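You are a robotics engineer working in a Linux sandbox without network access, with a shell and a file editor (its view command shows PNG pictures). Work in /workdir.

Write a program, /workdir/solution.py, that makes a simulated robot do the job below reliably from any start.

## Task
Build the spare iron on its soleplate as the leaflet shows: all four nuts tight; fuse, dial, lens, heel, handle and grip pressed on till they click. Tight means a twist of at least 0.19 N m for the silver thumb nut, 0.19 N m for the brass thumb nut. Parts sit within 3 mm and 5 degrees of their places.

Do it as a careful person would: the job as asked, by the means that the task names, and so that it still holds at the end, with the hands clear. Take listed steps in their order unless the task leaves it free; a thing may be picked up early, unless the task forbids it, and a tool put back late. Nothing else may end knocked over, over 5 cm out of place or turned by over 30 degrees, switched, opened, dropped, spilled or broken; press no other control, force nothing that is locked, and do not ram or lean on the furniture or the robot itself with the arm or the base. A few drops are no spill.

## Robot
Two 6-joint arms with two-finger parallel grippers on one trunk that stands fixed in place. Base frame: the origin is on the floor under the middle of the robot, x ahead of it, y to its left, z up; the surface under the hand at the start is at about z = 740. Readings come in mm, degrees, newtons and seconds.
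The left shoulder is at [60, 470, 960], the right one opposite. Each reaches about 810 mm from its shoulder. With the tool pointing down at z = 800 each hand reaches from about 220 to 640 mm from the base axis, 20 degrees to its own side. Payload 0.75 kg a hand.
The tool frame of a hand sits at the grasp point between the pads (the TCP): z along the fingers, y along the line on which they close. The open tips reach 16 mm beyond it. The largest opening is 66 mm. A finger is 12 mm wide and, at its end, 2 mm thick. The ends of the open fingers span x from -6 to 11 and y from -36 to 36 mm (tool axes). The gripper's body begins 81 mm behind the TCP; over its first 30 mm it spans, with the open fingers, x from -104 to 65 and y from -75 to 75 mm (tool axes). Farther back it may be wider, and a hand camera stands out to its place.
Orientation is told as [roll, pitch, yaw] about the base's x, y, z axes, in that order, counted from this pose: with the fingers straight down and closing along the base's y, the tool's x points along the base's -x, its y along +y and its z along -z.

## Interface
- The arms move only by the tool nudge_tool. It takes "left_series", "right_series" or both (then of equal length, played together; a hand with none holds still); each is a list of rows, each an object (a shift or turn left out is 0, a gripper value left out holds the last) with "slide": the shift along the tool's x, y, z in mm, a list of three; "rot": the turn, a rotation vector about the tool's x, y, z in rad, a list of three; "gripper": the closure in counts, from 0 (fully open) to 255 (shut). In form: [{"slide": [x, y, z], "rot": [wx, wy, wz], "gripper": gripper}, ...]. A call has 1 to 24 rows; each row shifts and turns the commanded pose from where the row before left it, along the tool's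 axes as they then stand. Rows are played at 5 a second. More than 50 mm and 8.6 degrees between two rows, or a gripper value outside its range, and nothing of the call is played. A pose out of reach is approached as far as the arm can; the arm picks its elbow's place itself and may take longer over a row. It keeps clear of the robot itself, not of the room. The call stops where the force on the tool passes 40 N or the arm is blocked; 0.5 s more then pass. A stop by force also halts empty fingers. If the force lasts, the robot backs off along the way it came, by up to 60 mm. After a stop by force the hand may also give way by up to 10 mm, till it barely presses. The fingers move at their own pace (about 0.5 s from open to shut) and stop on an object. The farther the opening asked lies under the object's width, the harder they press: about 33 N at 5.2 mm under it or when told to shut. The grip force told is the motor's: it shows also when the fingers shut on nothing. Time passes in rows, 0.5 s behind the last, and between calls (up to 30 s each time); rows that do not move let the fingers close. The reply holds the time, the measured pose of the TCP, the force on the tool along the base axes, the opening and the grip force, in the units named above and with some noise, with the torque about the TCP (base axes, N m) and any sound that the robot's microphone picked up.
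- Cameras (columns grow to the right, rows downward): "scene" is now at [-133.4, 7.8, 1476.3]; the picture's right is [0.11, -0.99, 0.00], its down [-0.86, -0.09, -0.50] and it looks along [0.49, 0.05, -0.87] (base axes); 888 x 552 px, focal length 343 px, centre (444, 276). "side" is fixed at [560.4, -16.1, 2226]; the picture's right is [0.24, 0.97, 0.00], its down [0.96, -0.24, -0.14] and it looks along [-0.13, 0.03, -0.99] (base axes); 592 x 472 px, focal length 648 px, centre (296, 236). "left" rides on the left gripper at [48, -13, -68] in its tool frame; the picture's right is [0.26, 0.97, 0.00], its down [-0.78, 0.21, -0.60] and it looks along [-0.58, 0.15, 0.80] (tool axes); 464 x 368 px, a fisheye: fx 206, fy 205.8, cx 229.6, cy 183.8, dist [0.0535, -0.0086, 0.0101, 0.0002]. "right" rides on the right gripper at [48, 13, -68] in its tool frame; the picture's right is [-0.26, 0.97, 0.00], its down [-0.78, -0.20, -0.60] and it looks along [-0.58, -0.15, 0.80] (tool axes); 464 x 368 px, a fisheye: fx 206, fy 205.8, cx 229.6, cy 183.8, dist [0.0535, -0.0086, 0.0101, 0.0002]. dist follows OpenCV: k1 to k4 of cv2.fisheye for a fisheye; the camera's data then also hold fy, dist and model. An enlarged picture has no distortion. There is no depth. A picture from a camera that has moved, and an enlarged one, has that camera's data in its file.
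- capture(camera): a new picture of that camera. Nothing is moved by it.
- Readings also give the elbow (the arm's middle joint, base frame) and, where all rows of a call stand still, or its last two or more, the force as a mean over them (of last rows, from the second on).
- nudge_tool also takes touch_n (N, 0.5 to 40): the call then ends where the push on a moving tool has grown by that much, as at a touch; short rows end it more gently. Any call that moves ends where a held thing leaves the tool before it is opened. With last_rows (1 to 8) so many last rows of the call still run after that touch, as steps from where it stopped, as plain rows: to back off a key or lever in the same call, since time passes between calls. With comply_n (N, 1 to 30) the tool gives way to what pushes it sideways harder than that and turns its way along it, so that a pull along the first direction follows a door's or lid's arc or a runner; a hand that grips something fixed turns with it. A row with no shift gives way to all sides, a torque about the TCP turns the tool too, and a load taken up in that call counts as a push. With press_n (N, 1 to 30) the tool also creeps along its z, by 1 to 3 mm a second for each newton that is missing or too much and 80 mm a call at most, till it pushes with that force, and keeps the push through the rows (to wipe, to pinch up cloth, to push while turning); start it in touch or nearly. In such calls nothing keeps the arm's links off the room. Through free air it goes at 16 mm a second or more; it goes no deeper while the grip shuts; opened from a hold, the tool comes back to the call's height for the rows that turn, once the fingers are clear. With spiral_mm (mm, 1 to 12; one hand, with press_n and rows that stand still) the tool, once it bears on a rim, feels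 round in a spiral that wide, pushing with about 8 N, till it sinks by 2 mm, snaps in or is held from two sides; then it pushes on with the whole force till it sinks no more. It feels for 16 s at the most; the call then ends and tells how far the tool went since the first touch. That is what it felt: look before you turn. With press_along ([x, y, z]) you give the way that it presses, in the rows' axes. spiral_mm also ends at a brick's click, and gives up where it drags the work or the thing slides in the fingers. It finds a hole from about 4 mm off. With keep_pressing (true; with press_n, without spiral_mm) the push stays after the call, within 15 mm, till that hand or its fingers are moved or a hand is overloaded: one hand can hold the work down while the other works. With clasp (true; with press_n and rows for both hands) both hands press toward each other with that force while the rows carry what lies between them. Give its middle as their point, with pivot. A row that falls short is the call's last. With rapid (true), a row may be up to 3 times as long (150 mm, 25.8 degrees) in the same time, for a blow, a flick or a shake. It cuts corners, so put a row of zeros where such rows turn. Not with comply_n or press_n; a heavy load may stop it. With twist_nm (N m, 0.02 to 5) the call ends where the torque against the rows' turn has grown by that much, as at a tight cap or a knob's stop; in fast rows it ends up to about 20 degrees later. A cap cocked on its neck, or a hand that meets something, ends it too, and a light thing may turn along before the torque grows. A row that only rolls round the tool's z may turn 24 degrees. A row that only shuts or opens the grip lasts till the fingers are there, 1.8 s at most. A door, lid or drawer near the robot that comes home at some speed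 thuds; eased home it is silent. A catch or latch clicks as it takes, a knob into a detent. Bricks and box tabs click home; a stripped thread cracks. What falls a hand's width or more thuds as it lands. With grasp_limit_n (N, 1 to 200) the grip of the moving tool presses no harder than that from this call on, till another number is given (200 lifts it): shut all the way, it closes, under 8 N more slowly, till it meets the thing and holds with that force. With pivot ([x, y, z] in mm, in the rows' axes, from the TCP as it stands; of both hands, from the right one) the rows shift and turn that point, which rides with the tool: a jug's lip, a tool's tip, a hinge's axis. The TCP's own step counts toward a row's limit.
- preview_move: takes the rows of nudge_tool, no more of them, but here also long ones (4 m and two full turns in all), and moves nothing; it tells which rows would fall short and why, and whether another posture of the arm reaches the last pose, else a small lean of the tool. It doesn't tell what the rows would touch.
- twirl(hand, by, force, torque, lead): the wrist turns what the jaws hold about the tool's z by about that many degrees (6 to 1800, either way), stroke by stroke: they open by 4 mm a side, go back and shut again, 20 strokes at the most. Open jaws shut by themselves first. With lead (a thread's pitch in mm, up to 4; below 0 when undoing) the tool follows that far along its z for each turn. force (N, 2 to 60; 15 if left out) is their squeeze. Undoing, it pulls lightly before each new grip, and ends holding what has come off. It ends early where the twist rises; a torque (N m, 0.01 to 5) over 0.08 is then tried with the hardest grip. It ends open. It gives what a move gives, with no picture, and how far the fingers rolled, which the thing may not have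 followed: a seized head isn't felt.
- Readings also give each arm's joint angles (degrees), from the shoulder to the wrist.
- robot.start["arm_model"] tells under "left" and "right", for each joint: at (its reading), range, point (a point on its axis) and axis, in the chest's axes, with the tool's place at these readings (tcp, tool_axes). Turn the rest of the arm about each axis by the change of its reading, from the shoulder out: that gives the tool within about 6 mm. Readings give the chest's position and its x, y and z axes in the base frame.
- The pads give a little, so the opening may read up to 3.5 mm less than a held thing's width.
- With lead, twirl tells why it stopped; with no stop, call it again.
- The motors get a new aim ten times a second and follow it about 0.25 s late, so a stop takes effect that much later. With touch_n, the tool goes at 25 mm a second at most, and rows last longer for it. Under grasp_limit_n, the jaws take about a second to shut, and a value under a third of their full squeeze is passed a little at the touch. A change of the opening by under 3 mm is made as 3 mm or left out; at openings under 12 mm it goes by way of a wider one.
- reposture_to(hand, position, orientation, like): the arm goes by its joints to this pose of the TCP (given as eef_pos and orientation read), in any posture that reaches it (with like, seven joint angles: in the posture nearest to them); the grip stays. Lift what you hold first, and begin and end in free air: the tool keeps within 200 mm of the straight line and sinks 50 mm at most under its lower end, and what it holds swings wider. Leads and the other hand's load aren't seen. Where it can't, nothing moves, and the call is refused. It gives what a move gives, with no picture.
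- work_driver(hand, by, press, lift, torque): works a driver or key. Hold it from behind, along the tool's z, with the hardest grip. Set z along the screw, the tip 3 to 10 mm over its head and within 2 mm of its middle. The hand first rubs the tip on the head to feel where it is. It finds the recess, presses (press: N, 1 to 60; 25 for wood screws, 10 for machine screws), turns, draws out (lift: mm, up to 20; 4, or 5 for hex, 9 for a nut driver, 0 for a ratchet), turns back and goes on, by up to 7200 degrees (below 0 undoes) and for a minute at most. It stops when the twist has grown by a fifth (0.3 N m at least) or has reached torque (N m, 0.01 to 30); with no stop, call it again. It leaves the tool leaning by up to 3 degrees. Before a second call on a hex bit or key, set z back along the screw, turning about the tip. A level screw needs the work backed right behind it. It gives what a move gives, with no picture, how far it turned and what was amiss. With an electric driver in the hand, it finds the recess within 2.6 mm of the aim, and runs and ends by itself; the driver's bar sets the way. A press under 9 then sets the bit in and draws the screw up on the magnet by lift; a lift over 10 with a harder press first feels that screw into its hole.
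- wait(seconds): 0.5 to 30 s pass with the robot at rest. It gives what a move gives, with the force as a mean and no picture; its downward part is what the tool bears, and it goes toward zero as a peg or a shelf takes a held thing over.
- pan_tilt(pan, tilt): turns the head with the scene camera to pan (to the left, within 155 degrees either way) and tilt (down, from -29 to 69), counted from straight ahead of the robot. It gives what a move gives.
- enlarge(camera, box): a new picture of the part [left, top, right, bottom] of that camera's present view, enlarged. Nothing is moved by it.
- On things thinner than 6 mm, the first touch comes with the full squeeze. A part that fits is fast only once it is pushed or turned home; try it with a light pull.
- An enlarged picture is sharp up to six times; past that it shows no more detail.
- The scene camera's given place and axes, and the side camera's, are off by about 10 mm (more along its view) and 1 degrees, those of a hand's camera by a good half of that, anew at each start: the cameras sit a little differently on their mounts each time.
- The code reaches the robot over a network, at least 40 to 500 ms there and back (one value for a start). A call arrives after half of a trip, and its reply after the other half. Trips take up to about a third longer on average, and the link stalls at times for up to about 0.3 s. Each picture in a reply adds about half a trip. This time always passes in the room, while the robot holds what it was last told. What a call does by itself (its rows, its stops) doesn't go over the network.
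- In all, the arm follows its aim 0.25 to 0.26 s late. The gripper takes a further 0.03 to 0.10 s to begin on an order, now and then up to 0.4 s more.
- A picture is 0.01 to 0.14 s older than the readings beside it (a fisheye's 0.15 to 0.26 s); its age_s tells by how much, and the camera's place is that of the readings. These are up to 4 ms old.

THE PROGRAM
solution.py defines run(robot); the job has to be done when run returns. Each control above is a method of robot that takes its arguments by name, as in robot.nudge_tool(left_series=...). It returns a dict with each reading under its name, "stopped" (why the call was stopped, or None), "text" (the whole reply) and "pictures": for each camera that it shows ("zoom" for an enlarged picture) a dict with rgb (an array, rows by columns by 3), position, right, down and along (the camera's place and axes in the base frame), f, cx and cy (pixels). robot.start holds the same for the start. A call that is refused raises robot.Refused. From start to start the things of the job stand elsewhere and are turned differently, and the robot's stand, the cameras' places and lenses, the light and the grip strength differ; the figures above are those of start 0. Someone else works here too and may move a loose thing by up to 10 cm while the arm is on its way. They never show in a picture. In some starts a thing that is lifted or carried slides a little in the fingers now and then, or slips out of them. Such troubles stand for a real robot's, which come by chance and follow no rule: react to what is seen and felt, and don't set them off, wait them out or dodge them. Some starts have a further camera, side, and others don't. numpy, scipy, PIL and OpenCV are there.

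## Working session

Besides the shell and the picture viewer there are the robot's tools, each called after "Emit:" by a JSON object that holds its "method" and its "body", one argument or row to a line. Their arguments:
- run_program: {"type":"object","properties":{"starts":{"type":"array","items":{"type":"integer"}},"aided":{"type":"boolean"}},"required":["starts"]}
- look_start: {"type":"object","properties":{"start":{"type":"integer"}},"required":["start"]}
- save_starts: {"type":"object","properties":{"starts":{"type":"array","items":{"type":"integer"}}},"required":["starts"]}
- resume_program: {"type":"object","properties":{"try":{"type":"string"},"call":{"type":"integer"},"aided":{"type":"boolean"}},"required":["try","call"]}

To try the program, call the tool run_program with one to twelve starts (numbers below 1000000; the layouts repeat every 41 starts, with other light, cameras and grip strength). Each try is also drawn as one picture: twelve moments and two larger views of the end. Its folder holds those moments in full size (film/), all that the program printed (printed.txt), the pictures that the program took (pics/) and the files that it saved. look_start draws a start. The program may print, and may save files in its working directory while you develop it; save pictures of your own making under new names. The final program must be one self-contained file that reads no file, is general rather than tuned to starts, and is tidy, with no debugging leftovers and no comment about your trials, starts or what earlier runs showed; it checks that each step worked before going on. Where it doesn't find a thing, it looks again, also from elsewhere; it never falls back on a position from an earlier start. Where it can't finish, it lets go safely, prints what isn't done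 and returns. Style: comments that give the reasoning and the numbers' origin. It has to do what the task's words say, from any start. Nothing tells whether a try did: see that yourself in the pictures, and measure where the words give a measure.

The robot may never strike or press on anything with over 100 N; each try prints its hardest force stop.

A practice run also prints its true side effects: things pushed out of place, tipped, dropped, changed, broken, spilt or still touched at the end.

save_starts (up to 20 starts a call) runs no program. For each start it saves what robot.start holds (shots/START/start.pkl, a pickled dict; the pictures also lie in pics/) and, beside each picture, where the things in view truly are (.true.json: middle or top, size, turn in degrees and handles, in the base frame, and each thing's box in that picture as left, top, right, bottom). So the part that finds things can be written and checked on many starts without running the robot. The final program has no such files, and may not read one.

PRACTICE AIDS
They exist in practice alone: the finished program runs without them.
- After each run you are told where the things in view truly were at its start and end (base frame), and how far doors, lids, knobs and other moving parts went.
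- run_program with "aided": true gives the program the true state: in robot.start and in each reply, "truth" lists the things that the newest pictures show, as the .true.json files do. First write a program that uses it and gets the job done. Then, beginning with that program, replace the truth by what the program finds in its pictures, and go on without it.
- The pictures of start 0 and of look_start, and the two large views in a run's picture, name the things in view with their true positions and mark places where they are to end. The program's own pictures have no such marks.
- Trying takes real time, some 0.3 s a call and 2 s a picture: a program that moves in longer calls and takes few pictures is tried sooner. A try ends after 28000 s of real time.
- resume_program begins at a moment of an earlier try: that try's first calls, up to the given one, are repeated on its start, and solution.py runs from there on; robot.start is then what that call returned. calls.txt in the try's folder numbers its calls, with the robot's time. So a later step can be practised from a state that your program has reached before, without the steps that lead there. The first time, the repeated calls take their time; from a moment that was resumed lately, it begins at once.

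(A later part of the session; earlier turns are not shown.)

```bash
cd /workdir; cat src/70_task.py
```

```text
# ---------------------------------------------------------------------------------------------------------------------
# Handling parts
# ---------------------------------------------------------------------------------------------------------------------

class Hands:
    """The two arms at the bench: looking at parts, taking them and setting them down."""

    def __init__(self, robot):
        self.robot = robot
        self.arms = [Arm(robot, side) for side in ("left", "right")]
        self.scene = self.active = None
        self.held = self.grasp = None  # the part in the fingers
        self.in_hand = self.as_taken = None  # its pose in the tool's axes, now and when the fingers shut

    # Getting about ------------------------------------------------------------------------------------------------

    def prepare(self, kinds):
        for arm in self.arms:
            arm.start_up()
        self.scene = Scene(Head(self.robot), kinds)
        for arm in self.arms:
            arm.base, arm.bench = self.scene.head.base, self.scene.bench
            self.calibrate(arm)

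    def use(self, arm):
        """One arm works at a time; the other waits out of the way."""
        if self.active not in (None, arm):
            self.go(self.active.parked)
        self.active = arm

    def go(self, goal, opening=None):
        """Takes the working arm, with what it holds, to a pose or to joint angles."""
        arm = self.active
        load = None if self.held is None else apply(self.in_hand, self.held.shape.cloud(5.0))
        travel(arm, goal if goal.ndim == 1 else arm.joints(goal), self.scene.room(self.held), load, opening)

    def view_from(self, point, distance, direction, clear=15):
        """Brings the camera to look at a point from a distance, as nearly along a direction as it can."""
        arm = self.active
        poses, q = stances(arm, np.asarray(point, float), distance)
        merit = unit(point - (poses @ arm.mount)[:, :3, 3]) @ unit(direction) - 0.02 * abs(q - arm.q).max(1)
        merit -= 0.1 * (joint_room(q) < rad(8))
        room = self.scene.room()
        for k in np.argsort(-merit):
            if room.hand_gap(poses[k], OPEN, 8) > clear:
                self.go(q[k], OPEN)
                return True
        return False

    def outward(self, point, swing=0, dip=45):
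        """The direction to a point from the working arm's shoulder, swung aside and dipping by so many degrees."""
        way = point - apply(self.active.base, self.active.shoulder[:3, 3])
        return (rot_z(math.atan2(way[1], way[0]) + rad(swing)) @ rot_y(rad(dip)))[:3, 0]

    def calibrate(self, arm):
        """Finds the camera's mount, then looks at the jig from several sides to learn where the hand truly is."""
        self.use(arm)
        if not arm.find_mount():
            raise Trouble(f"the {arm.side} camera does not show its fingers")
        point, good = np.array([-25.0 * arm.way, 0, 40]), 0
        for distance, swing, dip in ((280, 0, 45), (200, 50, 40), (200, -50, 40), (170, 20, 70), (200, 0, 35), (170, -30, 65)):
            if good < 4 and self.view_from(point, distance, self.outward(point, swing, dip), 15 if good else 45):
                good += arm.sight_bench([arm.look()], self.scene.screens())
        note("calibrated", arm.side, good, (arm.mount - arm.told_mount)[:3, 3])
        if good < 2:
            raise Trouble(f"the {arm.side} camera does not find the jig")

    # Looking ------------------------------------------------------------------------------------------------------

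    def views_of(self, points, margin=10):
        """An enlarged and a wide view from where the hand stands, with the arm's calibration brought up to date."""
        arm = self.active
        arm.relax()
        views = [arm.zoom(points, margin), arm.look()]
        if self.held is not None:
            self.held.T = arm.tool() @ self.in_hand
        if not arm.sight_bench(views, self.scene.screens(), tries=2):
            note("nobench", "")
        return views

    def examine(self, part):
        """Fits a part to what the hand's camera shows. False if it is not where it was thought to be."""
        views = self.views_of(part.points(), 20)
        screens = [self.active.blinds(), *self.scene.screens(part), (SOLE, np.eye(4))]
        found = locate(views, part.shape, part.T, part.doubt, screens, 4, 0.5)
        note("examine", part, found, views)
        if found.support < 0.45 and not part.fitted:  # it may lie in another way than it seemed to from afar
            other = Trial(views[0], self.scene, screens).try_at(part.kind, part.middle(), thorough=True)
            note("trial", part, other, views)
            if other.support > found.support + 0.1:
                found = fit(views, part.shape, other.T, doubt(2, 4), screens)
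        if found.support < 0.33:
            return False
        if not part.fitted:
            found = tell_apart(views, part.kind, found, screens, loyalty=1.0)
            part.studied |= found.evidence > 1
        part.T = found.T
        return True

    def examine_from_about(self, part, swings=(0, 60, -60)):
        """Looks at a part from one side after another, till it is seen."""
        return any(self.view_from(part.middle(), 120 + part.shape.radius, self.outward(part.middle(), swing, 50))
                   and self.examine(part) for swing in swings)

    def study(self, part):
        """The fuse's outline is the same whichever long face it lies on, so its holes are looked for on both sides."""
        for double in part.kind.doubles:
            inward = (part.T @ double)[:3, 2]
            if not part.studied and abs(inward[2]) < 0.5 and self.view_from(part.middle(), 140, inward - 0.8 * UP):
                before = part.T
                self.examine(part)
                part.studied |= before[:3, 2] @ part.T[:3, 2] < 0.5
        part.studied = True

    def look_for(self, kind, near=None):
        """Finds a part anew: with the head's camera round its last place and then all over, then with the hands'."""
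        scene = self.scene
        self.use(None)
        spots = [np.array([x, y, 10.0]) for x in range(-480, 481, 160) for y in (-140, 20, 180)]
        areas = [scene.WHOLE]
        if near is not None:
            spots = [near * (1, 1, 0.5), *sorted(spots, key=lambda spot: np.linalg.norm(spot - near))]
            areas.insert(0, np.clip([near[:2] - 170, near[:2] + 170], *scene.WHOLE))
        if any(not Search(scene.overview(*area), scene).find([kind]) for area in areas):
            note("found", kind, scene.parts[-1].middle(), scene.parts[-1].T[2, :3], scene.parts[-1].found.support)
            return True
        for spot in spots:
            self.use(self.arms[int(spot[0] > 0)])
            if self.view_from(spot, 240, self.outward(spot, 0, 75), 30):
                views = self.views_of(spot + ring(circle(120, n=8), 0), 0)
                if not Search(plan_view(views[:1], spot[:2] - 140, spot[:2] + 140), scene, [self.active.blinds()]).find([kind]):
                    note("found by hand", kind, scene.parts[-1].middle(), scene.parts[-1].T[2, :3], scene.parts[-1].found.support)
                    return True
        return False

    # Taking and leaving -------------------------------------------------------------------------------------------

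    def pick(self, part, route):
        """Takes a part by the route's grasp. False if a closer look calls for a new plan."""
        self.use(self.arms[route.arm])
        if part.name == "fuse" and not part.studied:
            self.study(part)
            return False
        arm, grasp, room, planned = self.active, route.grasp, self.scene.room(part), part.points()
        hover = shift(0, 0, HOVER) @ part.T @ route.twin @ grasp.T
        self.go(hover, OPEN if room.hand_gap(hover, OPEN, 5) > 5 else grasp.width + PLAY)
        if not self.examine(part):
            if not self.examine_from_about(part):
                raise Missing(f"the {part.name} is not where it was")
            self.go(hover)
        part.doubt = doubt(1.5, 3)
        if np.linalg.norm(part.points() - planned, axis=1).max() > 8:
            return False
        part.tried[route.arm, part.kind.grasps.index(grasp)] += 1
        T = part.T @ route.twin @ grasp.T
        T = shift(0, 0, min(needed_rise(room, T, grasp.width), grasp.slack)) @ T
        openings = np.minimum(grasp.width + np.array([22, 14, PLAY]), OPEN)
        opening = next((width for width in openings if room.hand_gap(T, width) > 0), openings[-1])
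        above = np.clip(part.points()[:, 2].max() - apply(T, TIP)[2], 0, 25) + 8
        arm.line(shift(0, 0, above) @ T, 80, opening=opening)
        arm.settle(shift(0, 0, above - 3) @ T, within=1.2)
        short = arm.lower(T, stride=4)
        note("grasp", part, short, arm.offset(T), opening)
        if short > grasp.slack + 2:
            raise Missing(f"something is in the way of the fingers at the {part.name}")
        arm.grip(0)
        note("width", part, arm.width, grasp.width)
        if not -5 < arm.width - grasp.width < 3:
            arm.grip(opening)
            raise Missing(f"the fingers did not shut on the {part.name}")
        # The fingers draw the part to the middle between them.
        in_hand = inv(arm.tool()) @ part.T
        self.in_hand = self.as_taken = shift(0, -apply(in_hand @ route.twin @ grasp.T, TIP)[1], 0) @ in_hand
        self.held, self.grasp = part, grasp
        self.lift(30)
        self.check_hold([arm.zoom(self.held_points())])
        return True

    def held_points(self):
        return apply(self.active.tool() @ self.in_hand, self.held.shape.points)

    def holding(self):
        return self.held is not None and self.active.width > self.grasp.width - 5

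    def lift(self, least):
        """Lifts the held part straight up, clear of any peg, stud or neighbour."""
        arm, part = self.active, self.held
        height = max(least, 12 - self.scene.room(part).gap(arm.tool() @ self.in_hand, part.shape.cloud(4.0), 6))
        if height > 0 and arm.rise(height):
            raise Trouble(f"the {part.name} does not come up")

    def check_hold(self, views, firm=True):
        """Finds how the held part sits between the fingers. It can slide and swing only along their faces."""
        arm, part = self.active, self.held
        tool = arm.tool(views[0].q)
        part.T = tool @ self.in_hand
        if not self.holding():
            raise Missing(f"the {part.name} slipped out of the fingers")
        to_middle, best = lever(part.middle() - apply(tool, TIP)), Fit(part.T)
        for slid in (2, 6):
            if best.support < 0.42:
                covariance = to_middle @ doubt((slid, 0.6, slid), (2.5, 3 * slid, 2.5), tool) @ to_middle.T
                found = locate(views, part.shape, part.T, covariance, [arm.blinds()], 2 + slid, 0.45)
                best = found if found.support > best.support + 0.04 else best
        note("hold", part, best, views)
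        if best.support > 0.28:
            part.T, self.in_hand = best.T, inv(tool) @ best.T
        moved = self.in_hand @ inv(self.as_taken)
        if firm and (np.linalg.norm(apply(moved, TIP) - TIP) > 4.5 or np.linalg.norm(vector_of(moved)) > rad(15)):
            raise Trouble(f"the {part.name} has slid in the fingers")

    def best_twin(self, T, above, drop, ahead=()):
        """The twin of pose T at which the held part is best put down, or None. It may be let go of drop mm too high.
        ahead lists turns (degrees, clockwise) that the hand had best be able to make from there."""
        arm, twins = self.active, self.held.kind.twins
        poses = T @ twins @ inv(self.in_hand)
        rises = needed_rise(self.scene.room(self.held), poses, self.grasp.width)
        costs = strain(arm, poses, above, 0) + 0.3 * rises + 0.15 * abs(arm.joints(poses) - arm.q).max(1)
        for angle in ahead:
            costs += np.minimum(strain(arm, turn(-rad(angle) * UP, T[:3, 3]) @ poses, 0, 0), 2)
        costs[rises > drop + 2] = np.inf
        return twins[costs.argmin()] if np.isfinite(costs.min()) else None

    def withdraw(self):
        """Lifts the hand straight up till it has room to open fully."""
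        arm = self.active
        arm.rise(max(HOVER, 8 - self.scene.room().hand_gap(arm.tool(), OPEN, 4)))

    def release(self):
        """Opens the fingers no wider than there is room for, and lifts the hand clear."""
        arm, part, room = self.active, self.held, self.scene.room(self.held)
        part.T = arm.tool() @ self.in_hand
        openings = np.minimum(self.grasp.width + np.array([18, 12, PLAY]), OPEN)
        arm.grip(next((width for width in openings if room.hand_gap(arm.tool(), width) > -1), openings[-1]))
        self.held = None
        self.withdraw()

    def set_down(self, T):
        """Sets the held part down at a resting place. False if the hand can't get there."""
        arm, part, twin = self.active, self.held, self.best_twin(T, HOVER, 3)
        if twin is None:
            return False
        self.go(shift(0, 0, 20) @ T @ twin @ inv(self.in_hand))
        self.check_hold(self.views_of(self.held_points()), firm=False)
        goal = T @ twin @ inv(self.in_hand)
        rise = needed_rise(self.scene.room(part), goal, self.grasp.width)
        arm.line(shift(0, 0, rise + 9) @ goal, 60)
        arm.lower(goal, end=max(rise - 1, -0.5))
        self.release()
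        part.T, part.doubt = T @ twin, doubt((2, 2, 0.4), (1, 1, 5))
        part.tried[:] = 0
        return True

    def put_aside(self):
        """Sets the held part down on the nearest free ground, turned as little as may be, to be taken anew."""
        arm, part = self.active, self.held
        self.lift(0)
        here = arm.tool() @ self.in_hand

        def effort(T):
            tilt = min(angle_between(here[2, :3], up) for up in (T @ part.kind.twins)[:, 2, :3])
            return np.linalg.norm(T[:2, 3] - here[:2, 3]) + 300 * tilt

        if not any(self.set_down(T) for T in sorted(resting_places(part.kind, self.scene.room(part)), key=effort)):
            raise Trouble(f"there is no place to set the {part.name} down")
```

```bash
cd /workdir; cat src/80_job.py
```

```text
# ---------------------------------------------------------------------------------------------------------------------
# The job
# ---------------------------------------------------------------------------------------------------------------------

class Step:
    """A step of the leaflet. The part's origin goes to (x, 0, z). It comes in sideways above the height over, and on
    the way down meets its guide (the soleplate, unless a part is named) at the height entry. Then it rests, or is
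    screwed down a thread of some pitch, or clicks when pressed at a spot (x, y) of its own."""

    def __init__(self, name, x, z, entry, over=0.0, guide=None, pitch=None, spot=None):
        self.name, self.kind, self.home = name, KINDS[name], shift(x, 0, z)
        self.entry, self.over = entry - z, max(over, entry) - z
        self.guide, self.pitch, self.spot = guide, pitch, spot
        self.drop = 0 if pitch or spot else 4  # a part that only rests may fall the last few mm
        self.part, self.fast, self.done, self.presses = None, not (pitch or spot), False, 0

    def error(self, T):
        """How far a pose is beside home and above it, and by how many degrees it is turned from it."""
        twins = inv(self.home) @ T @ self.kind.twins
        off = twins[np.trace(twins, axis1=1, axis2=2).argmax()]
        middle = apply(off, self.kind.shape.middle) - self.kind.shape.middle
        turned = angle_between(off[:3, 2], UP) if self.kind.round else np.linalg.norm(vector_of(off))
        return np.hypot(*middle[:2]), middle[2], math.degrees(turned)


def leaflet():
    return [Step("element", 0, SOLE_TOP, STUD_TOP),
            Step("insulator", 0, 29.8, STUD_TOP),
            Step("pressure plate", 0, 33.8, STUD_TOP),
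            *(Step("silver nut", x, 41.8, STUD_TOP, pitch=1.25) for x in STUDS),
            Step("terminal block", -82, SOLE_TOP, 35.2, 45),
            Step("thermostat", -10, 41.8, 47.4, 53, "pressure plate"),
            *(Step("spacer", x, 52.8, STUD_TOP) for x in STUDS),
            Step("fuse", -82, 39.8, 45.5, guide="terminal block", spot=(0, 0)),
            Step("skirt", 0, 19.8, SOLE_TOP, STUD_TOP),
            Step("hood", 0, 44.8, 59.2, STUD_TOP),
            *(Step("brass nut", x, 73.8, STUD_TOP, pitch=1.0) for x in STUDS),
            Step("heel", -85.1, 73.8, 82.8, 115, "hood", spot=(6, 0)),
            Step("lens", 62.3, 73.8, 80.3, guide="hood", spot=(0, 0)),
            Step("dial", -10, 74.8, 82.8, 85, "thermostat", spot=(0, 0)),
            Step("handle", 0, 73.8, 84.8, 87, spot=(-10, 0)),
            Step("grip", 0, 124.0, 129.2, guide="handle", spot=(-23, 0))]


# Where to feel for a hole that was missed: on two rings, within the 1.3 mm that the narrowest chamfer catches.
SEARCH = [r * np.array([math.cos(a), math.sin(a)]) for r, n in ((1.4, 5), (2.8, 9)) for a in np.arange(n) * 2 * math.pi / n]
ROUND = np.array([rot_z(-rad(angle)) for angle in range(0, 360, 5)])  # clockwise, as a nut is done up
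NUT_OPENING = 35.0
TWIST = 0.25  # N m: above the 0.19 that is asked for, and below the 0.35 at which a nut turns in the fingers


class Job(Hands):
    def __init__(self, robot):
        super().__init__(robot)
        self.steps = leaflet()

    def build(self):
        # Large parts are looked for first: they are the surest, and the small ones may be mistaken for bits of them.
        self.prepare(sorted((step.kind for step in self.steps), key=lambda kind: (kind.shape.paints[0, 2] < 0.2, -kind.shape.radius)))
        for kind in self.scene.unseen:
            self.look_for(kind)
        for step in self.steps:
            self.do(step)

    def do(self, step):
        """Works at a step, by whatever its part's state calls for, till a look shows it done."""
        trouble = None
        for _ in range(14):
            try:
                if trouble:
                    self.recover(step, trouble)
                elif step.part is None or not step.part.fitted:
                    self.fetch(step)
                    self.put_on(step)
                elif step.pitch:
                    self.screw(step)
                else:
                    self.press(step)
                trouble = None
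                if step.part is not None and step.part.fitted and self.check(step):
                    step.done = True
                    self.scene.ground = Room([(step.part.shape, step.part.T)], self.scene.ground)
                    return
            except Trouble as raised:
                note("TROUBLE", step, raised)
                trouble = raised
        raise Trouble(f"the {step.name} could not be fitted" + (f": {trouble}" if trouble else ""))

    def recover(self, step, trouble):
        """Gets the hand free, and finds the part again if it is lost."""
        part, arm = step.part, self.active
        if self.holding():
            self.release() if part.fitted else self.put_aside()
            return
        lost = self.held is not None or isinstance(trouble, Missing)
        if self.held is not None:
            part.T, self.held = step.home if part.fitted else arm.tool() @ self.in_hand, None
        if arm is not None and self.scene.room().hand_gap(arm.tool(), OPEN, 4) < 10:
            self.withdraw()
        if lost and part is not None and not part.fitted:
            self.scene.forget(part)
            step.part = None
            self.look_for(step.kind, part.middle())

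    def check(self, step):
        """Looks whether the part is at home. What speaks against that is looked at again from another side."""
        part, seen = step.part, False
        placed, part.doubt = part.T, doubt((1.2, 1.2, 5 if step.pitch else 2), 2)
        for swings in ((), (50, 0), (-50, 20)):
            if self.examine_from_about(part, swings) if swings else self.examine(part):
                seen, (beside, above, turned) = True, step.error(part.T)
                note("check", part, beside, above, turned, step.fast)
                if beside < 2.5 and turned < 4 and above < (2 if step.fast else step.entry + 1):
                    return step.fast
                if step.spot and not step.fast and step.presses < 3 and beside < 4 and turned < 12 and above < step.entry + 1:
                    return False
        part.fitted, step.fast, step.presses = False, not (step.pitch or step.spot), 0
        if not seen:
            part.T = placed
            raise Missing(f"the {part.name} is not on its place")
        return False

    # Putting on ---------------------------------------------------------------------------------------------------

    def fetch(self, step):
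        """Takes up a part for the step, in a hold in which it can be put on."""
        for _ in range(10):
            parts = [part for part in self.scene.parts if part.kind is step.kind and not part.fitted]
            if not parts:
                step.part = None
                if not self.look_for(step.kind):
                    raise Trouble(f"the {step.name} is nowhere to be seen")
                continue
            routes = [(plan(part, step.home, self.arms, self.scene.room(part), step.over + 14, step.drop), part) for part in parts]
            route, step.part = min(routes, key=lambda pair: pair[0].cost if pair[0] else np.inf)
            note("route", step, *((route.cost, route.arm, step.kind.grasps.index(route.grasp), route.target is not None and route.target[:3, 3]) if route else ()))
            if route is None:
                raise Missing(f"no hand can get at the {step.name}")
            if self.pick(step.part, route):
                if route.target is None:
                    return
                if not self.set_down(route.target):
                    self.put_aside()
        raise Trouble(f"the {step.name} can't be got into a hold that fits it")

    def find_home(self, step, views):
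        """Where the step's part belongs, by what the views show of the thing that guides it."""
        guide = next((other for other in self.steps if other.name == step.guide), None)
        screens = [self.active.blinds(), *self.scene.screens(guide and guide.part)]
        if guide is None:
            found = fit(views, SOLE, np.eye(4), doubt((0.8, 0.8, 0.4), (0.15, 0.15, 0.3)), screens, (6, 4, 3))
            note("guide", step, found, views, SOLE)
            return found.T @ step.home if found.support > 0.3 else step.home
        found = fit(views, guide.kind.shape, guide.part.T, doubt((0.8, 0.8, 0.4), (0.15, 0.15, 0.7)),
                    [*screens, (SOLE, np.eye(4))], (6, 4, 3))
        note("guide", step, found, views, guide.kind.shape)
        # The guide is level, whatever the fit says, and of its twins the one that faces like its home counts.
        twins = (found.T if found.support > 0.3 else guide.part.T) @ guide.kind.twins
        T = twins[twins[:, 0, 0].argmax()]
        at = apply(T @ inv(guide.home), step.home[:3, 3])
        return shift(*at[:2], step.home[2, 3]) @ rot_z(0 if step.name == "dial" else math.atan2(T[1, 0], T[0, 0]))

    def put_on(self, step):
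        """Brings the held part over its place, lowers it onto its guides, starts or presses it, and lets go."""
        arm, part = self.active, self.held
        twin = self.best_twin(step.home, step.over + 14, step.drop, (45, 90, 135) if step.pitch else ())
        if twin is None:
            raise Trouble(f"the {part.name} is not held so that it can be put on")
        self.go(shift(0, 0, step.over + 14) @ step.home @ twin @ inv(self.in_hand))
        if step.over > step.entry + 20:
            self.check_hold(self.views_of(self.held_points()))
            arm.settle(shift(0, 0, step.over + 8) @ step.home @ twin @ inv(self.in_hand), within=1.5)
            arm.line(shift(0, 0, step.entry + 10) @ step.home @ twin @ inv(self.in_hand), 40)
        for _ in range(3):
            views = self.views_of(np.vstack([self.held_points(), self.held_points() - 14 * UP]))
            self.check_hold(views)
            goal = self.find_home(step, views) @ twin @ inv(self.in_hand)
            point = apply(self.in_hand @ inv(twin), (0, 0, 0))
            rise = needed_rise(self.scene.room(part), goal, self.grasp.width)
            arm.line(shift(0, 0, step.entry + 7) @ goal, 60)
            arm.settle(shift(0, 0, step.entry + 4) @ goal, point)
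            part.fitted = True
            arm.heard("click")
            if self.enter(step, goal, point, rise):
                return self.release()
            part.fitted = False
            arm.line(shift(0, 0, step.entry + 12) @ goal, 60)
        part.studied = False
        raise Trouble(f"the {part.name} does not go on")

    def enter(self, step, goal, point, rise):
        """Lowers the part to the goal, or to so far above it as the fingers must stay. False if it misses its guides."""
        arm = self.active
        if step.name == "brass nut":  # its thread begins at the stud's tip
            height = arm.lower(goal, point, step.entry - 6, 2)
        else:
            entered = max(step.entry - (2.5 if step.spot else 4), rise + 1)
            height = arm.lower(goal, point, entered - 0.8, 2.5, 7, SEARCH)
            note("entry", step, height, step.entry, arm.offset(goal, point), rise)
            if height > entered + 1:
                return False
            height = arm.lower(goal, point, rise - 0.5, 6 if step.entry > 20 else 3)
        if step.drop and height > rise + 3:
            height = arm.lower(goal, point, rise - 0.5, 3, 7, SEARCH[:5])
        note("seat", step, height, rise, arm.offset(goal, point))
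        if step.pitch:
            return self.start_thread(step, shift(0, 0, height) @ goal)
        if step.spot:
            # A push through a hold that is off to one side would tip the part; it is then pressed from above instead.
            held_at = apply(inv(self.in_hand), TIP)
            step.fast = arm.heard("click") or np.hypot(*(held_at[:2] - step.spot)) < 25 and self.push(goal, point)
        return True

    # Clicking -----------------------------------------------------------------------------------------------------

    def push(self, goal, point):
        """Pushes a point of the tool down toward the goal, harder and harder. True if something clicks."""
        arm = self.active
        for force in (12, 18, 24, 30):  # the task gives 6 to 24 N for such fits
            height = arm.offset(goal, point)[2]
            stopped = arm.step(shift(0, 0, height - 1) @ goal, force, point)
            note("push", "", force, arm.offset(goal, point), arm.force, stopped, "click" in arm.sounds)
            if arm.heard("click"):
                return True
            if stopped or height < -4:
                break
        return False

    def press(self, step):
        """Presses a part that sits on its guides home with the shut fingertips."""
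        part, room = step.part, self.scene.room()
        step.presses += 1
        spot = apply(part.T, (*step.spot, 0))
        spot[2] = room.top(spot, 1)
        poses = np.array([pointing(spot + 5 * math.sin(rad(lean)) * UP, rad(heading), rad(lean), rad(roll))
                          for lean in (0, 10, 20, 30, 40, 48) for heading in range(0, 360, 15) for roll in (0, 90, 180, 270)])
        costs = np.array([strain(arm, poses, 30) + 0.3 * (arm is not self.active) for arm in self.arms])
        reached = np.isfinite(costs).any(0)
        costs[:, reached] += np.where(room.hand_gap(shift(0, 0, 3) @ poses[reached], 0) > 0, 0, np.inf)
        if not np.isfinite(costs.min()):
            raise Trouble(f"no hand can press the {part.name}")
        side, best = np.unravel_index(costs.argmin(), costs.shape)
        self.use(self.arms[side])
        arm = self.active
        self.go(shift(0, 0, 30) @ poses[best], 0)
        self.views_of(part.points())
        arm.line(shift(0, 0, 8) @ poses[best], 60)
        arm.settle(shift(0, 0, 5) @ poses[best])
        arm.heard("click")
        arm.lower(poses[best], end=-step.entry)
        step.fast = arm.heard("click") or self.push(shift(0, 0, -step.error(part.T)[1]) @ poses[best], TIP)
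        arm.rise(HOVER)
        arm.grip(OPEN)

    # Screwing -----------------------------------------------------------------------------------------------------

    @staticmethod
    def arcs(arm, poses, room):
        """For each of the tool's poses round a nut, by how many more it can go on: half a turn at the most."""
        q = arm.joints(poses)
        good = joint_room(q) > rad(3)
        good[good] = room.hand_gap(poses[good], NUT_OPENING - 2) > -0.5
        good &= np.roll(good, -1) & (abs(np.roll(q, -1, 0) - q).max(1) < rad(13))
        return np.array([np.argmin(np.append(np.roll(good, -k)[:36], False)) for k in range(len(poses))])

    def start_thread(self, step, T):
        """Turns the nut as far as the present hold allows. True if it has caught, and stays when pulled lightly."""
        arm = self.active
        poses = step.home @ ROUND @ inv(step.home) @ T
        count = self.arcs(arm, poses, self.scene.room(step.part))[0]
        if count:
            arm.follow(arm.timed(arm.joints(poses[:count + 1]), 150), push=4)
        arm.relax()
        before = arm.tool()
        if step.name == "brass nut":
            arm.step(shift(0, 0, 5) @ before)
            note("pull", step, count * 5, apply(before @ self.in_hand, step.kind.shape.middle), arm.offset(before), arm.force)
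            arm.step(shift(0, 0, -1) @ before)
        return True

    def screw(self, step):
        """Does the nut up stroke by stroke, till the twist stops two strokes in a row with the nut seen to be down."""
        nut, room, choices = step.part, self.scene.room(step.part), []
        for arm, grasp in itertools.product(self.arms, step.kind.grasps):
            if grasp.T[0, 2] > -1e-6:  # leaning the other way is the same as half a turn further round
                counts = self.arcs(arm, step.home @ ROUND @ grasp.T, room)
                merit = counts.max() * (1 if arm is self.active else 0.8) - 8 * angle_between(grasp.T[:3, 2], -UP)
                longest = np.nonzero(counts == counts.max())[0]
                choices.append((merit - 99 * (counts.max() < 3), arm, grasp, longest[len(longest) // 2], counts.max()))
        _, arm, grasp, first, count = max(choices, key=lambda choice: choice[0])
        note("arc", step, arm.side, count * 5, math.degrees(angle_between(grasp.T[:3, 2], -UP)))
        if count < 3:
            raise Trouble(f"no hand has room to turn the {step.name}")
        poses = step.home @ np.roll(ROUND, -first, 0)[:count + 1] @ grasp.T
        height = max(step.error(nut.T)[1], 0)
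        self.use(arm)
        self.go(shift(0, 0, height + 35) @ poses[0], NUT_OPENING)
        self.views_of(nut.points())
        arm.line(shift(0, 0, height + 12) @ poses[0])
        arm.lower(poses[0], end=height, stride=4)
        for _ in range(12):
            turns, stops = self.strokes(poses, height, step.pitch)
            nut.T, nut.doubt = shift(0, 0, max(height - turns * step.pitch, 0)) @ step.home, doubt((0.7, 0.7, 2), 1.5)
            if not self.examine(nut):
                break
            sunk, height = height - step.error(nut.T)[1], max(step.error(nut.T)[1], 0)
            note("screwed", step, turns, stops, height, sunk)
            if stops == 2 or sunk < 0.3 * turns * step.pitch and height > 1:
                step.fast = stops == 2 and height < 1
                break
        self.withdraw()

    def strokes(self, poses, height, pitch):
        """Turns a nut that is so high above its seat by two turns or so, and ends with the fingers open round it.
        Returns the turns made and the number of strokes in a row that the twist has stopped."""
        arm, turns, stops = self.active, 0.0, 0
        while turns < 2 and stops < 2:
            heights = np.maximum(height - pitch * (turns + np.arange(len(poses)) / len(ROUND)), 0)
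            path = arm.joints(np.array([shift(0, 0, z) @ T for z, T in zip(heights, poses)]))
            stopped = arm.follow(arm.timed(path, 150, 11), 0, rapid=True, twist_nm=TWIST)
            reached = abs(path - arm.q).max(1).argmin()
            if stopped:
                note("stop", "", stopped[:75], reached * 5, heights[reached], arm.torque[2] * 100, arm.width, arm.heard("crack"))
            if stopped and "torque" not in stopped:
                arm.grip(NUT_OPENING)
                raise Trouble(f"the hand was stopped while turning ({stopped})")
            turns += reached / len(ROUND)
            stops = (stops + 1 if reached < 12 else 1) if stopped else 0
            back = arm.joints(shift(0, 0, heights[reached]) @ poses[max(reached, 1)::-1])
            arm.follow(arm.timed(back, 150, 13), NUT_OPENING, rapid=True)
        return turns, stops

    # Ending -------------------------------------------------------------------------------------------------------

    def finish(self):
        """Lets go of anything that is still held, and takes the hands clear."""
        if self.holding():
            self.release() if self.held.fitted else self.put_aside()
        self.use(None)


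def run(robot):
    job = Job(robot)
    for stage in (job.build, job.finish):
        try:
            stage()
        except (Trouble, robot.Refused) as trouble:
            print("Stopped:", trouble)
    left = [step.name for step in job.steps if not step.done]
    print("Not done: " + ", ".join(left) if left else "The iron is built.")
```

```bash
cd /workdir; cat dev/dry.py dev/common.py dev/note.py dev/e13.py dev/dv.py dev/fits.py dev/sp.py build.py
```

```text
# kinematic dry run: perfect perception, no contacts
exec(open('/workdir/dev/dv.py').read())
import traceback
VERB=os.environ.get('V')
OUT=[]
def note(tag,who,*a):
    if a and isinstance(a[0],Fit): return
    l='t%.0f %s %s %s'%(R.clock,tag,getattr(who,'name',who),' '.join(('%.1f'%x if isinstance(x,(float,np.floating)) else str(np.round(x)) if isinstance(x,np.ndarray) else str(x)) for x in a))
    OUT.append((tag,who,a,l))
    if VERB: print(l)
class Fake:
    class Refused(Exception): pass
    def __init__(s):
        s.start=pickle.load(open('/workdir/shots/0/start.pkl','rb')); s.clock=0; s.r=dict(s.start); s.calls=0; s.low=1
    def reply(s,a,stopped=None):
        q=a.aim-Arm.lag(a.aim,a.moving); T=a.shoulder@forward(q)
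        s.r[a.side+'_eef_pos']=T[:3,3]; s.r[a.side+'_orientation']=Rotation.from_matrix(T[:3,:3]@DOWN).as_euler('xyz',degrees=True)
        s.r['stopped']=stopped; s.r['text']='click'; s.calls+=1; return dict(s.r)
    def nudge_tool(s,**k):
        side='left' if 'left_series' in k else 'right'; a=J.arms[side=='right']; rows=k[side+'_series']; s.clock+=len(rows)*.2+.8
        if 'gripper' in rows[0]:
            g=rows[0]['gripper']; s.r[side+'_width']=66*(1-g/255) if g<255 else s.width; s.clock+=.5
        return s.reply(a)
    def reposture_to(s,hand,**k):
        s.clock+=1.5; return s.reply(J.arms[hand=='right'])
_pl=Arm.place_by_joints
def pl(self,aim,**k): self.aim=aim; _pl(self,aim,**k)
Arm.place_by_joints=pl
Arm.zoom=lambda s,*a:None
_follow=Arm.follow
class DJ(Job):
    def views_of(s,*a): R.clock+=2; return []
    def examine(s,part): R.clock+=2; return True
    def check_hold(s,*a,**k): s.held.T=s.active.tool()@s.in_hand
    def find_home(s,step,views): return step.home
    def look_for(s,*a): raise SystemError('look_for')
    def pick(s,part,route): R.width=route.grasp.width; return Job.pick(s,part,route)
    def release(s):
        p=s.held; Job.release(s)
        if p.fitted: p.T=shift(0,0,7 if s.step.pitch else 0)@s.step.home
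    def strokes(s,poses,height,pitch):
        t,_=Job.strokes(s,poses,height,pitch); return t,2*(height-t*pitch<0)
    def go(s,goal,opening=None):
        arm=s.active; load=None if s.held is None else apply(s.in_hand,s.held.shape.cloud(5.0)); room=s.scene.room(s.held)
        def fol(path,*a,**k):
            P=arm.tool(np.array([blendq for i in range(len(path)-1) for blendq in np.linspace(path[i],path[i+1],4)])) if len(path)>1 else arm.tool(np.array(path))
            g=room.hand_gap(P,arm.width if opening is None else opening,2).min(); gl=99 if load is None else room.gap(P,load,2).min()
            if min(g,gl)<2: note('CLOSE',getattr(s,'step',''),float(g),float(gl))
            return _follow(arm,path,*a,**k)
        arm.follow=fol
        try: Job.go(s,goal,opening)
        finally: del arm.follow
def setup(s):
    global R,J
    R=Fake(); J=DJ(R); parts,boards,leaf,base=pickle.load(open('/workdir/dev/sv_%s.pkl'%s,'rb'))
    sc=Scene.__new__(Scene); sc.boards=boards; sc.leaflet=leaf; sc.forgotten=[]
    sc.ground=Room([(JIG+SOLE,np.eye(4)),*zip(BOARDS+RACKS,boards*2)]); sc.fixed=Room([(TRAYS,np.eye(4)),(LEAFLET,leaf),*zip(PEGS,boards)],sc.ground)
    sc.parts=[Part(KINDS[n],T,sc.ground,np.array([0,-600,700])) for n,T in parts]; J.scene=sc
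    for a in J.arms: a.start_up(); a.base=base; a.mount=camtool(a.side)
    return J
if __name__=='__main__':
  for s in sys.argv[1:]:
    J=setup(s); t0=time.time(); res=[]
    for st in J.steps:
        OUT.clear(); J.step=st
        try: J.do(st)
        except (Trouble,SystemError) as e:
            res.append('%s FAIL(%s)'%(st.name,[l for t,w,a,l in OUT if t=='TROUBLE'][:1])); J.held=None
            p=st.part or [p for p in J.scene.forgotten if p.kind is st.kind][0]; st.part=p; p.T=st.home; p.fitted=True
            if p not in J.scene.parts: J.scene.parts.append(p)
            continue
        n=sum(t=='width' for t,w,a,l in OUT); cost=[a[0] for t,w,a,l in OUT if t=='route' and a]
        x=['x%d'%n]*(n>1)+['c%.1f'%cost[-1]]*int(cost[-1]>2.2)+['%s%d/%.0f'%(a[0][0],a[1],a[2]) for t,w,a,l in OUT if t=='arc']+[l.split(None,1)[1][:70] for t,w,a,l in OUT if t in('TROUBLE','CLOSE')][:2]
        if x: res.append(st.name[:6]+' '+' '.join(x))
    print(s,'jig',inv(J.arms[0].base)[:2,3].round(),'%.0fs %d calls cpu %.0f:'%(R.clock,R.calls,time.time()-t0),'; '.join(res),flush=True)
import os,pickle,time
np.set_printoptions(suppress=True,precision=2,linewidth=200)
START=int(os.getcwd().split('start')[-1]) if 'start' in os.getcwd() else -1
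LOG=[]
def keep(tag,v,**k):
    ok,buf=cv2.imencode('.png',v.rgb)
    LOG.append(dict(tag=tag,png=buf,T=v.T.copy(),f=v.f,centre=v.centre,dist=v.dist,gains=v.gains,q=getattr(v,'q',None),**k))
def save():
    pickle.dump(LOG,open('log.pkl','wb'))
class Spy:
    def __init__(s,robot):
        s.r=robot; s.start=robot.start; s.Refused=robot.Refused; s.f=open('spy.txt','w'); s.n=0; s.truth={}; s.note(robot.start)
    def note(s,r):
        t=r.get('truth')
        if t:
            for x in (t if isinstance(t,list) else t.get('things',[])): s.truth[(x['name'],tuple(x['centre']))]=x
    def __getattr__(s,name):
        def call(**k):
            r=getattr(s.r,name)(**k); s.n+=1; s.note(r)
            s.f.write('#%d %s %s\n'%(s.n,name,{a:(len(b) if a.endswith('series') else b) for a,b in k.items()}))
            if name not in('capture','enlarge'): s.f.write('   '+' | '.join(l for l in r['text'].splitlines() if not l.startswith(('chest','head pan')) and not any(w in l for w in('_elbow','_orientation','_eef_pos')))[:900]+'\n')
            s.f.flush(); return r
        return call
NOTE={'n':0,'job':None,'f':open('notes.txt','w') if 'start' in os.getcwd() else None}
def overlay(view,items,screens):
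    k=200/np.percentile(view.rgb.max(2),97); img=np.clip(view.rgb*max(k,1),0,255).astype(np.uint8)
    for sh,T in items:
        E=Edges(view,sh,T,screens,500)
        for q in np.round(E.p).astype(int): img[q[1],q[0]]=(255,0,255)
    return img
def note(tag,who,*a):
    job=NOTE['job']; arm=job.active
    head='#%d t%.0f %s %s %s'%(job.robot.n,arm.reply['clock'] if arm else 0,arm.side[0] if arm else '-',tag,getattr(who,'name',who))
    if a and isinstance(a[0],Fit):
        f,views=a[0],a[1]; shape=a[2] if len(a)>2 else who.shape; NOTE['n']+=1
        txt='[%d] sup %.2f n%d step %s %s'%(NOTE['n'],f.support,f.count,f.step[:3].round(1),np.degrees(f.step[3:]).round(1))
        img=overlay(views[0],[(shape,f.T)],[arm.blinds()] if arm else [])
        cv2.putText(img,'%d %s'%(NOTE['n'],tag),(4,14),0,.5,(255,0,0),1)
        os.makedirs('fits',exist_ok=True); cv2.imwrite('fits/%03d.jpg'%NOTE['n'],img[...,::-1],[1,92])
    else: txt=' '.join(('%.1f'%x if isinstance(x,(float,np.floating)) else str(np.round(x,1)) if isinstance(x,np.ndarray) else str(x)) for x in a)
    NOTE['f'].write(head+' '+txt+'\n'); NOTE['f'].flush()
import resource
ORDER=[('skirt',1),('grip',1),('heel',1),('element',1),('pressure plate',1),('insulator',1),('handle',1),('hood',1),('thermostat',1),('fuse',1),('lens',1),('brass nut',2),('dial',1),('terminal block',1),('silver nut',2),('spacer',2)]
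def run(robot):
    robot=Spy(robot)
    try:
        arms=[Arm(robot,s) for s in('left','right')]
        for a in arms: a.start_up()
        class H(Head):
            def enlarge(s,m,w):
                if not LOG: keep('scene',s.wide,base=s.base)
                v=Head.enlarge(s,m,w); keep('tile',v); return v
        time.sleep(0)
        head=H(robot); head.find_bench()
        sc=Scene.__new__(Scene); sc.head=head
        sc.overview()
        LOG.append(dict(tag='truth',things=list(robot.truth.values())))
        print(len(LOG)-2,'tiles',[(a.find_mount(),(a.mount-a.told_mount)[:3,3].round()) for a in arms],resource.getrusage(0).ru_maxrss//1024)
    finally: save()
# dev helpers: loads src/*.py up to a given prefix
import glob,os,pickle,json,sys,time
def _load(upto='99'):
    for f in sorted(glob.glob('/workdir/src/*.py')):
        if os.path.basename(f)[:2]<=upto: exec(compile(open(f).read(),f,'exec'),globals())
_load(os.environ.get('UPTO','99'))
from PIL import Image
np.set_printoptions(suppress=True,precision=2,linewidth=200)
sys.path.insert(0,'/workdir')
from mont import mont
def loadpic(path):
    d=json.load(open(path[:-4]+'.json')); d['rgb']=np.array(Image.open(path).convert('RGB')); return d
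def draw(view,items,screens=(),scale=1,img=None,count=1500,color=(255,0,255)):
    if img is None: img=cv2.resize(view.rgb,None,fx=scale,fy=scale,interpolation=cv2.INTER_CUBIC)
    for k,(sh,T) in enumerate(items):
        E=Edges(view,sh,T,list(screens)+[it for j,it in enumerate(items) if j!=k],count)
        if not len(E): continue
        p=(E.p+0.5)*scale-0.5
        for q in np.round(p).astype(int):
            if 0<=q[0]<img.shape[1] and 0<=q[1]<img.shape[0]: img[q[1],q[0]]=color
    return img
def rectify(views,x0,x1,y0,y1,z,res=4,T=np.eye(4),grid=10):
    # top view in frame T: columns +x, rows -y
    xs=x0+(np.arange(int((x1-x0)*res))+.5)/res; ys=y1-(np.arange(int((y1-y0)*res))+.5)/res
    X,Y=np.meshgrid(xs,ys); P=apply(T,np.dstack([X,Y,np.full_like(X,z)]))
    out=np.zeros((*X.shape,3),np.uint8)
    for v in views:
        p=v.project(P).astype(np.float32); ok=v.inside(p,0)
        out[ok]=cv2.remap(v.rgb,p,None,cv2.INTER_CUBIC)[ok]
    if grid:
        for x in np.arange(np.ceil(x0/grid)*grid,x1,grid):
            c=int((x-x0)*res); out[::4,c]=(255,0,0); cv2.putText(out,'%d'%x,(c+1,10),0,0.33,(0,0,255),1)
        for y in np.arange(np.ceil(y0/grid)*grid+1e-6,y1,grid):
            c=int((y1-y)*res); out[c,::4]=(255,0,0); cv2.putText(out,'%d'%round(y),(1,c-1),0,0.33,(0,0,255),1)
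    return out
def tpose(t): return shift(t['centre'])@rot_z(rad(t['yaw']))
def run005():
    P='/workdir/runs/005_start0/pics/%03d_zoom.png'
    C=pickle.load(open('/workdir/dev/cam005.pkl','rb'))
    g1,g2=[white_balance(loadpic('/workdir/runs/005_start0/pics/000_%s.png'%c)['rgb']) for c in ('side','scene')]
    side=[View(loadpic(P%i),g1) for i in range(82,102,2)]; scene=[View(loadpic(P%i),g2) for i in range(83,102,2)]
    for v in side: v.T=C['side']
    for v in scene: v.T=C['scene']
    return side,scene
J0=shift(480,39,740)@rot_z(rad(-90))
def triang(v1,p1,v2,p2):
    A=np.zeros((3,3)); b=np.zeros(3)
    for v,p in ((v1,p1),(v2,p2)):
        d=v.rays(np.array(p,float)); M=np.eye(3)-np.outer(d,d); A+=M; b+=M@v.T[:3,3]
    return np.linalg.solve(A,b)
def camtool(side):
    s=1 if side=='left' else -1
    u,_,vt=np.linalg.svd(np.array([[.256*s,.9667,0],[-.7758,.2054*s,-.5966],[-.5767,.1528*s,.8025]]).T); return pose(u@vt,(47.5,-12.6*s,-68.5))
def loadlog(run):
    L=pickle.load(open('/workdir/runs/%s/log.pkl'%run,'rb')); out=[]
    for e in L:
        if 'png' in e:
            rgb=cv2.imdecode(e['png'],cv2.IMREAD_UNCHANGED); T=e['T']
            pic=dict(rgb=rgb,right=T[:3,0],down=T[:3,1],along=T[:3,2],position=T[:3,3],f=e['f'][0],fy=e['f'][1],cx=e['centre'][0]+.5,cy=e['centre'][1]+.5)
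            if e['dist'] is not None: pic.update(dist=e['dist'],model='fisheye')
            v=View(pic,e['gains']); v.q=e['q']; e['v']=v
        out.append(e)
    return out
def bright(rgb):
    k=200/np.percentile(rgb.max(2),97); return np.clip(rgb*max(k,1),0,255).astype(np.uint8)
import sys; sys.path.insert(0,'/workdir')
from mont import mont
import numpy as np, cv2, os
from PIL import Image
# fits.py out run n n n ... (run may change: token containing 'start')
out=sys.argv[1]; ims=[]; size=int(os.environ.get('SZ',464))
for a in sys.argv[2:]:
    if 'start' in a: run=a; continue
    f='/workdir/runs/%s/'%run+('fits/%03d.jpg'%int(a) if a.isdigit() else a)
    im=Image.open(f).convert('RGB'); im=im.resize((int(im.width*size/im.height),size)); ims.append(np.array(im))
mont(ims,int(os.environ.get('COLS',4)),'/workdir/pics/%s.png'%out)
import sys,re
run,a,b=sys.argv[1],int(sys.argv[2]),int(sys.argv[3]); side=sys.argv[4] if len(sys.argv)>4 else 'left'; other='right' if side=='left' else 'left'
on=False
for l in open('/workdir/runs/%s/spy.txt'%run):
    if l[0]=='#': n=int(l[1:].split()[0]); on=a<=n<=b; l=l.strip()[:60]; 
    if on and l[0]=='#': print(l,end=' ' if not('capture' in l or 'enlarge' in l) else '\n')
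    elif on: print(' '.join(x.replace(side+'_','').replace('finger_force','ff') for x in l.strip().split(' | ') if not x.startswith(other) and 'allow a turn' not in x and 'joint angles' not in x))
import sys,glob,os
# build.py [upto] [tail files]: concatenates src/* (+ dev tails) into solution.py
upto=sys.argv[1] if len(sys.argv)>1 else '99'
s=''.join(open(f).read() for f in sorted(glob.glob('/workdir/src/*.py')) if os.path.basename(f)[:2]<=upto)
for f in sys.argv[2:]: s+='\n\n'+open(f).read()
compile(s,'solution.py','exec'); open('/workdir/solution.py','w').write(s); print(len(s.splitlines()),'lines')
```

```bash
cd /workdir; export OMP_NUM_THREADS=1 OPENBLAS_NUM_THREADS=1; ls dev/sv_*; (python3 dev/dry.py 0 1 2 3 4 5 6 7 8 9 10 > /tmp/dry1.txt 2>&1 &) ; python3 dev/dry.py 11 12 13 14 15 20 24 30 33 37 39 > /tmp/dry2.txt 2>&1; sleep 5; cat /tmp/dry1.txt /tmp/dry2.txt
```

```text
dev/sv_0.pkl
dev/sv_1.pkl
dev/sv_10.pkl
dev/sv_11.pkl
dev/sv_12.pkl
dev/sv_13.pkl
dev/sv_14.pkl
dev/sv_15.pkl
dev/sv_2.pkl
dev/sv_20.pkl
dev/sv_24.pkl
dev/sv_3.pkl
dev/sv_30.pkl
dev/sv_33.pkl
dev/sv_37.pkl
dev/sv_39.pkl
dev/sv_4.pkl
dev/sv_5.pkl
dev/sv_6.pkl
dev/sv_7.pkl
dev/sv_8.pkl
dev/sv_9.pkl
0 jig [500.  34.] 1786s 697 calls cpu 11: pressu x2; silver l175/10; silver r95/34; termin x2; fuse FAIL(['t898 TROUBLE fuse no hand can get at the fuse']); brass  l180/10; brass  r105/34; heel x2 c3.0
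1 jig [484. 100.] 1724s 692 calls cpu 12: silver l180/0; silver l180/10; skirt x2; hood x2; brass  x2 l180/0; brass  l180/0; heel x2
2 jig [531. -17.] 1805s 699 calls cpu 10: elemen c2.9; insula c2.3; pressure plate FAIL(['t86 TROUBLE pressure plate no hand can get at the pressure plate']); silver l100/34; silver r105/27; termin x2; brass  l105/34; brass  r115/34; heel x2 c3.0
3 jig [471.  39.] 1684s 664 calls cpu 10: silver l180/0; silver l110/20; brass  l180/0; brass  r120/34; heel x2 c3.0 CLOSE heel 208.7 -30.4
4 jig [529. 128.] 1723s 688 calls cpu 15: silver l180/0; silver l145/20; skirt x2; hood x2; brass  x2 l180/0; brass  c2.4 l155/20; heel FAIL(['t1480 TROUBLE heel no hand can get at the heel']); dial x2; handle x2
5 jig [485.  49.] 1581s 613 calls cpu 9: pressure plate FAIL(['t88 TROUBLE pressure plate no hand can get at the pressure plate']); silver l180/0; silver l110/20; brass  l180/0; brass  l135/34; heel x2 c3.0; lens FAIL(['t1460 TROUBLE lens no hand can get at the lens'])
6 jig [492.  81.] 1732s 687 calls cpu 11: silver l180/0; silver l140/20; skirt x2; hood x2; brass  c2.9 l180/0; brass  l150/20; heel x2 c3.0
7 jig [465. 131.] 1625s 645 calls cpu 12: insulator FAIL(['t45 TROUBLE insulator no hand can get at the insulator']); silver l180/0; silver l180/0; skirt x2; brass  x2 l180/0; brass  l180/0; heel x2 c3.0 CLOSE heel 221.1 0.0; dial x2
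8 jig [504. -46.] 1697s 653 calls cpu 9: elemen c2.7; pressure plate FAIL(['t87 TROUBLE pressure plate no hand can get at the pressure plate']); silver l100/34; silver r155/20; termin x2; brass  r100/34; brass  r165/20
9 jig [551.   3.] 1909s 757 calls cpu 10: elemen c3.7; insula c3.0; pressu c2.6; silver l100/34; silver r75/34; thermo c2.6; fuse FAIL(['t855 TROUBLE fuse no hand can get at the fuse']); skirt x2; hood x2; brass  l110/34; brass  r85/34; heel x2 c3.0; handle c2.6
10 jig [537. -14.] 1882s 739 calls cpu 9: elemen c3.5; insula c2.9; pressu c2.5; silver l95/34; silver r105/34; thermo x2; brass  l105/34; brass  r115/34; heel x2 c3.0
11 jig [ 527. -107.] 1882s 732 calls cpu 14: elemen x2; insula x2; pressu x2; silver r105/20; silver x2 r180/0; terminal block FAIL(['t713 TROUBLE terminal block no hand can get at the terminal block']); thermostat FAIL(['t713 TROUBLE thermostat no hand can get at the thermostat']); spacer x2; fuse x2; brass  r125/27; brass  r180/0 TROUBLE brass nut a move would leave the arm's reach; heel x2 c3.5 CLOSE heel 187.6 -25.9; grip x2
12 jig [473.  27.] 1688s 672 calls cpu 10: pressu x2; silver l180/0; silver l95/20; brass  l180/0; brass  r130/34; heel x2 c3.0 CLOSE heel 207.6 -20.7
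13 jig [476.  75.] 1656s 662 calls cpu 10: silver l180/0; silver l150/20; hood x2; brass  l180/0; brass  l160/20; heel x2 c3.0
14 jig [529.  11.] 1837s 727 calls cpu 11: pressu x2; silver l115/27; silver r90/34; termin x2; thermostat FAIL(['t750 TROUBLE thermostat no hand can get at the thermostat']); hood c2.9; brass  l125/27; brass  r100/34; heel x2 c3.0
15 jig [541.  88.] 1796s 712 calls cpu 12: silver l175/10; silver l80/20; fuse FAIL(['t775 TROUBLE fuse no hand can get at the fuse']); skirt x2; hood x2; brass  x2 l180/0; brass  l120/34; heel FAIL(['t1539 TROUBLE heel no hand can get at the heel']); dial x2; handle x2
20 jig [524.  26.] 1848s 736 calls cpu 11: pressure plate FAIL(['t87 TROUBLE pressure plate no hand can get at the pressure plate']); silver l130/20; silver r80/34; termin x2; hood x2; brass  l140/20; brass  r90/34; heel x2 c3.0; handle x2
24 jig [537. -16.] 1781s 694 calls cpu 10: elemen c3.3; insula c2.5; pressu c2.3; silver l95/34; silver r105/34; terminal block FAIL(['t633 TROUBLE terminal block no hand can get at the terminal block']); thermo x2; hood c2.2; brass  l105/34; brass  r110/34; heel x2 c3.0; lens FAIL(['t1664 TROUBLE lens no hand can get at the lens'])
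30 jig [487. 109.] 1675s 677 calls cpu 11: silver l180/0; silver l180/0; terminal block FAIL(['t528 TROUBLE terminal block no hand can get at the terminal block']); skirt x2; hood x2; brass  x2 l180/0; brass  l180/0; heel x2; handle x2
33 jig [530.  -5.] 1775s 687 calls cpu 9: elemen c2.4; silver l110/34; silver r105/34; termin x2; thermo c2.2; fuse FAIL(['t845 TROUBLE fuse no hand can get at the fuse']); hood c2.2; brass  l115/27; brass  r115/34; heel x2 c3.0; lens FAIL(['t1654 TROUBLE lens no hand can get at the lens'])
37 jig [535. -21.] 1826s 712 calls cpu 9: elemen c3.5; insula c2.9; pressu x2; silver l95/34; silver r110/34; terminal block FAIL(['t675 TROUBLE terminal block no hand can get at the terminal block']); thermo x2; fuse FAIL(['t860 TROUBLE fuse no hand can get at the fuse']); brass  l105/34; brass  r120/34; heel x2 c3.0
39 jig [533. -18.] 1892s 730 calls cpu 10: elemen c2.9; insula c2.4; pressu x2; silver l95/34; silver r110/34; termin x2; thermo c2.2; brass  l105/34; brass  r115/34; heel x2 c3.0; lens FAIL(['t1761 TROUBLE lens no hand can get at the lens'])
```

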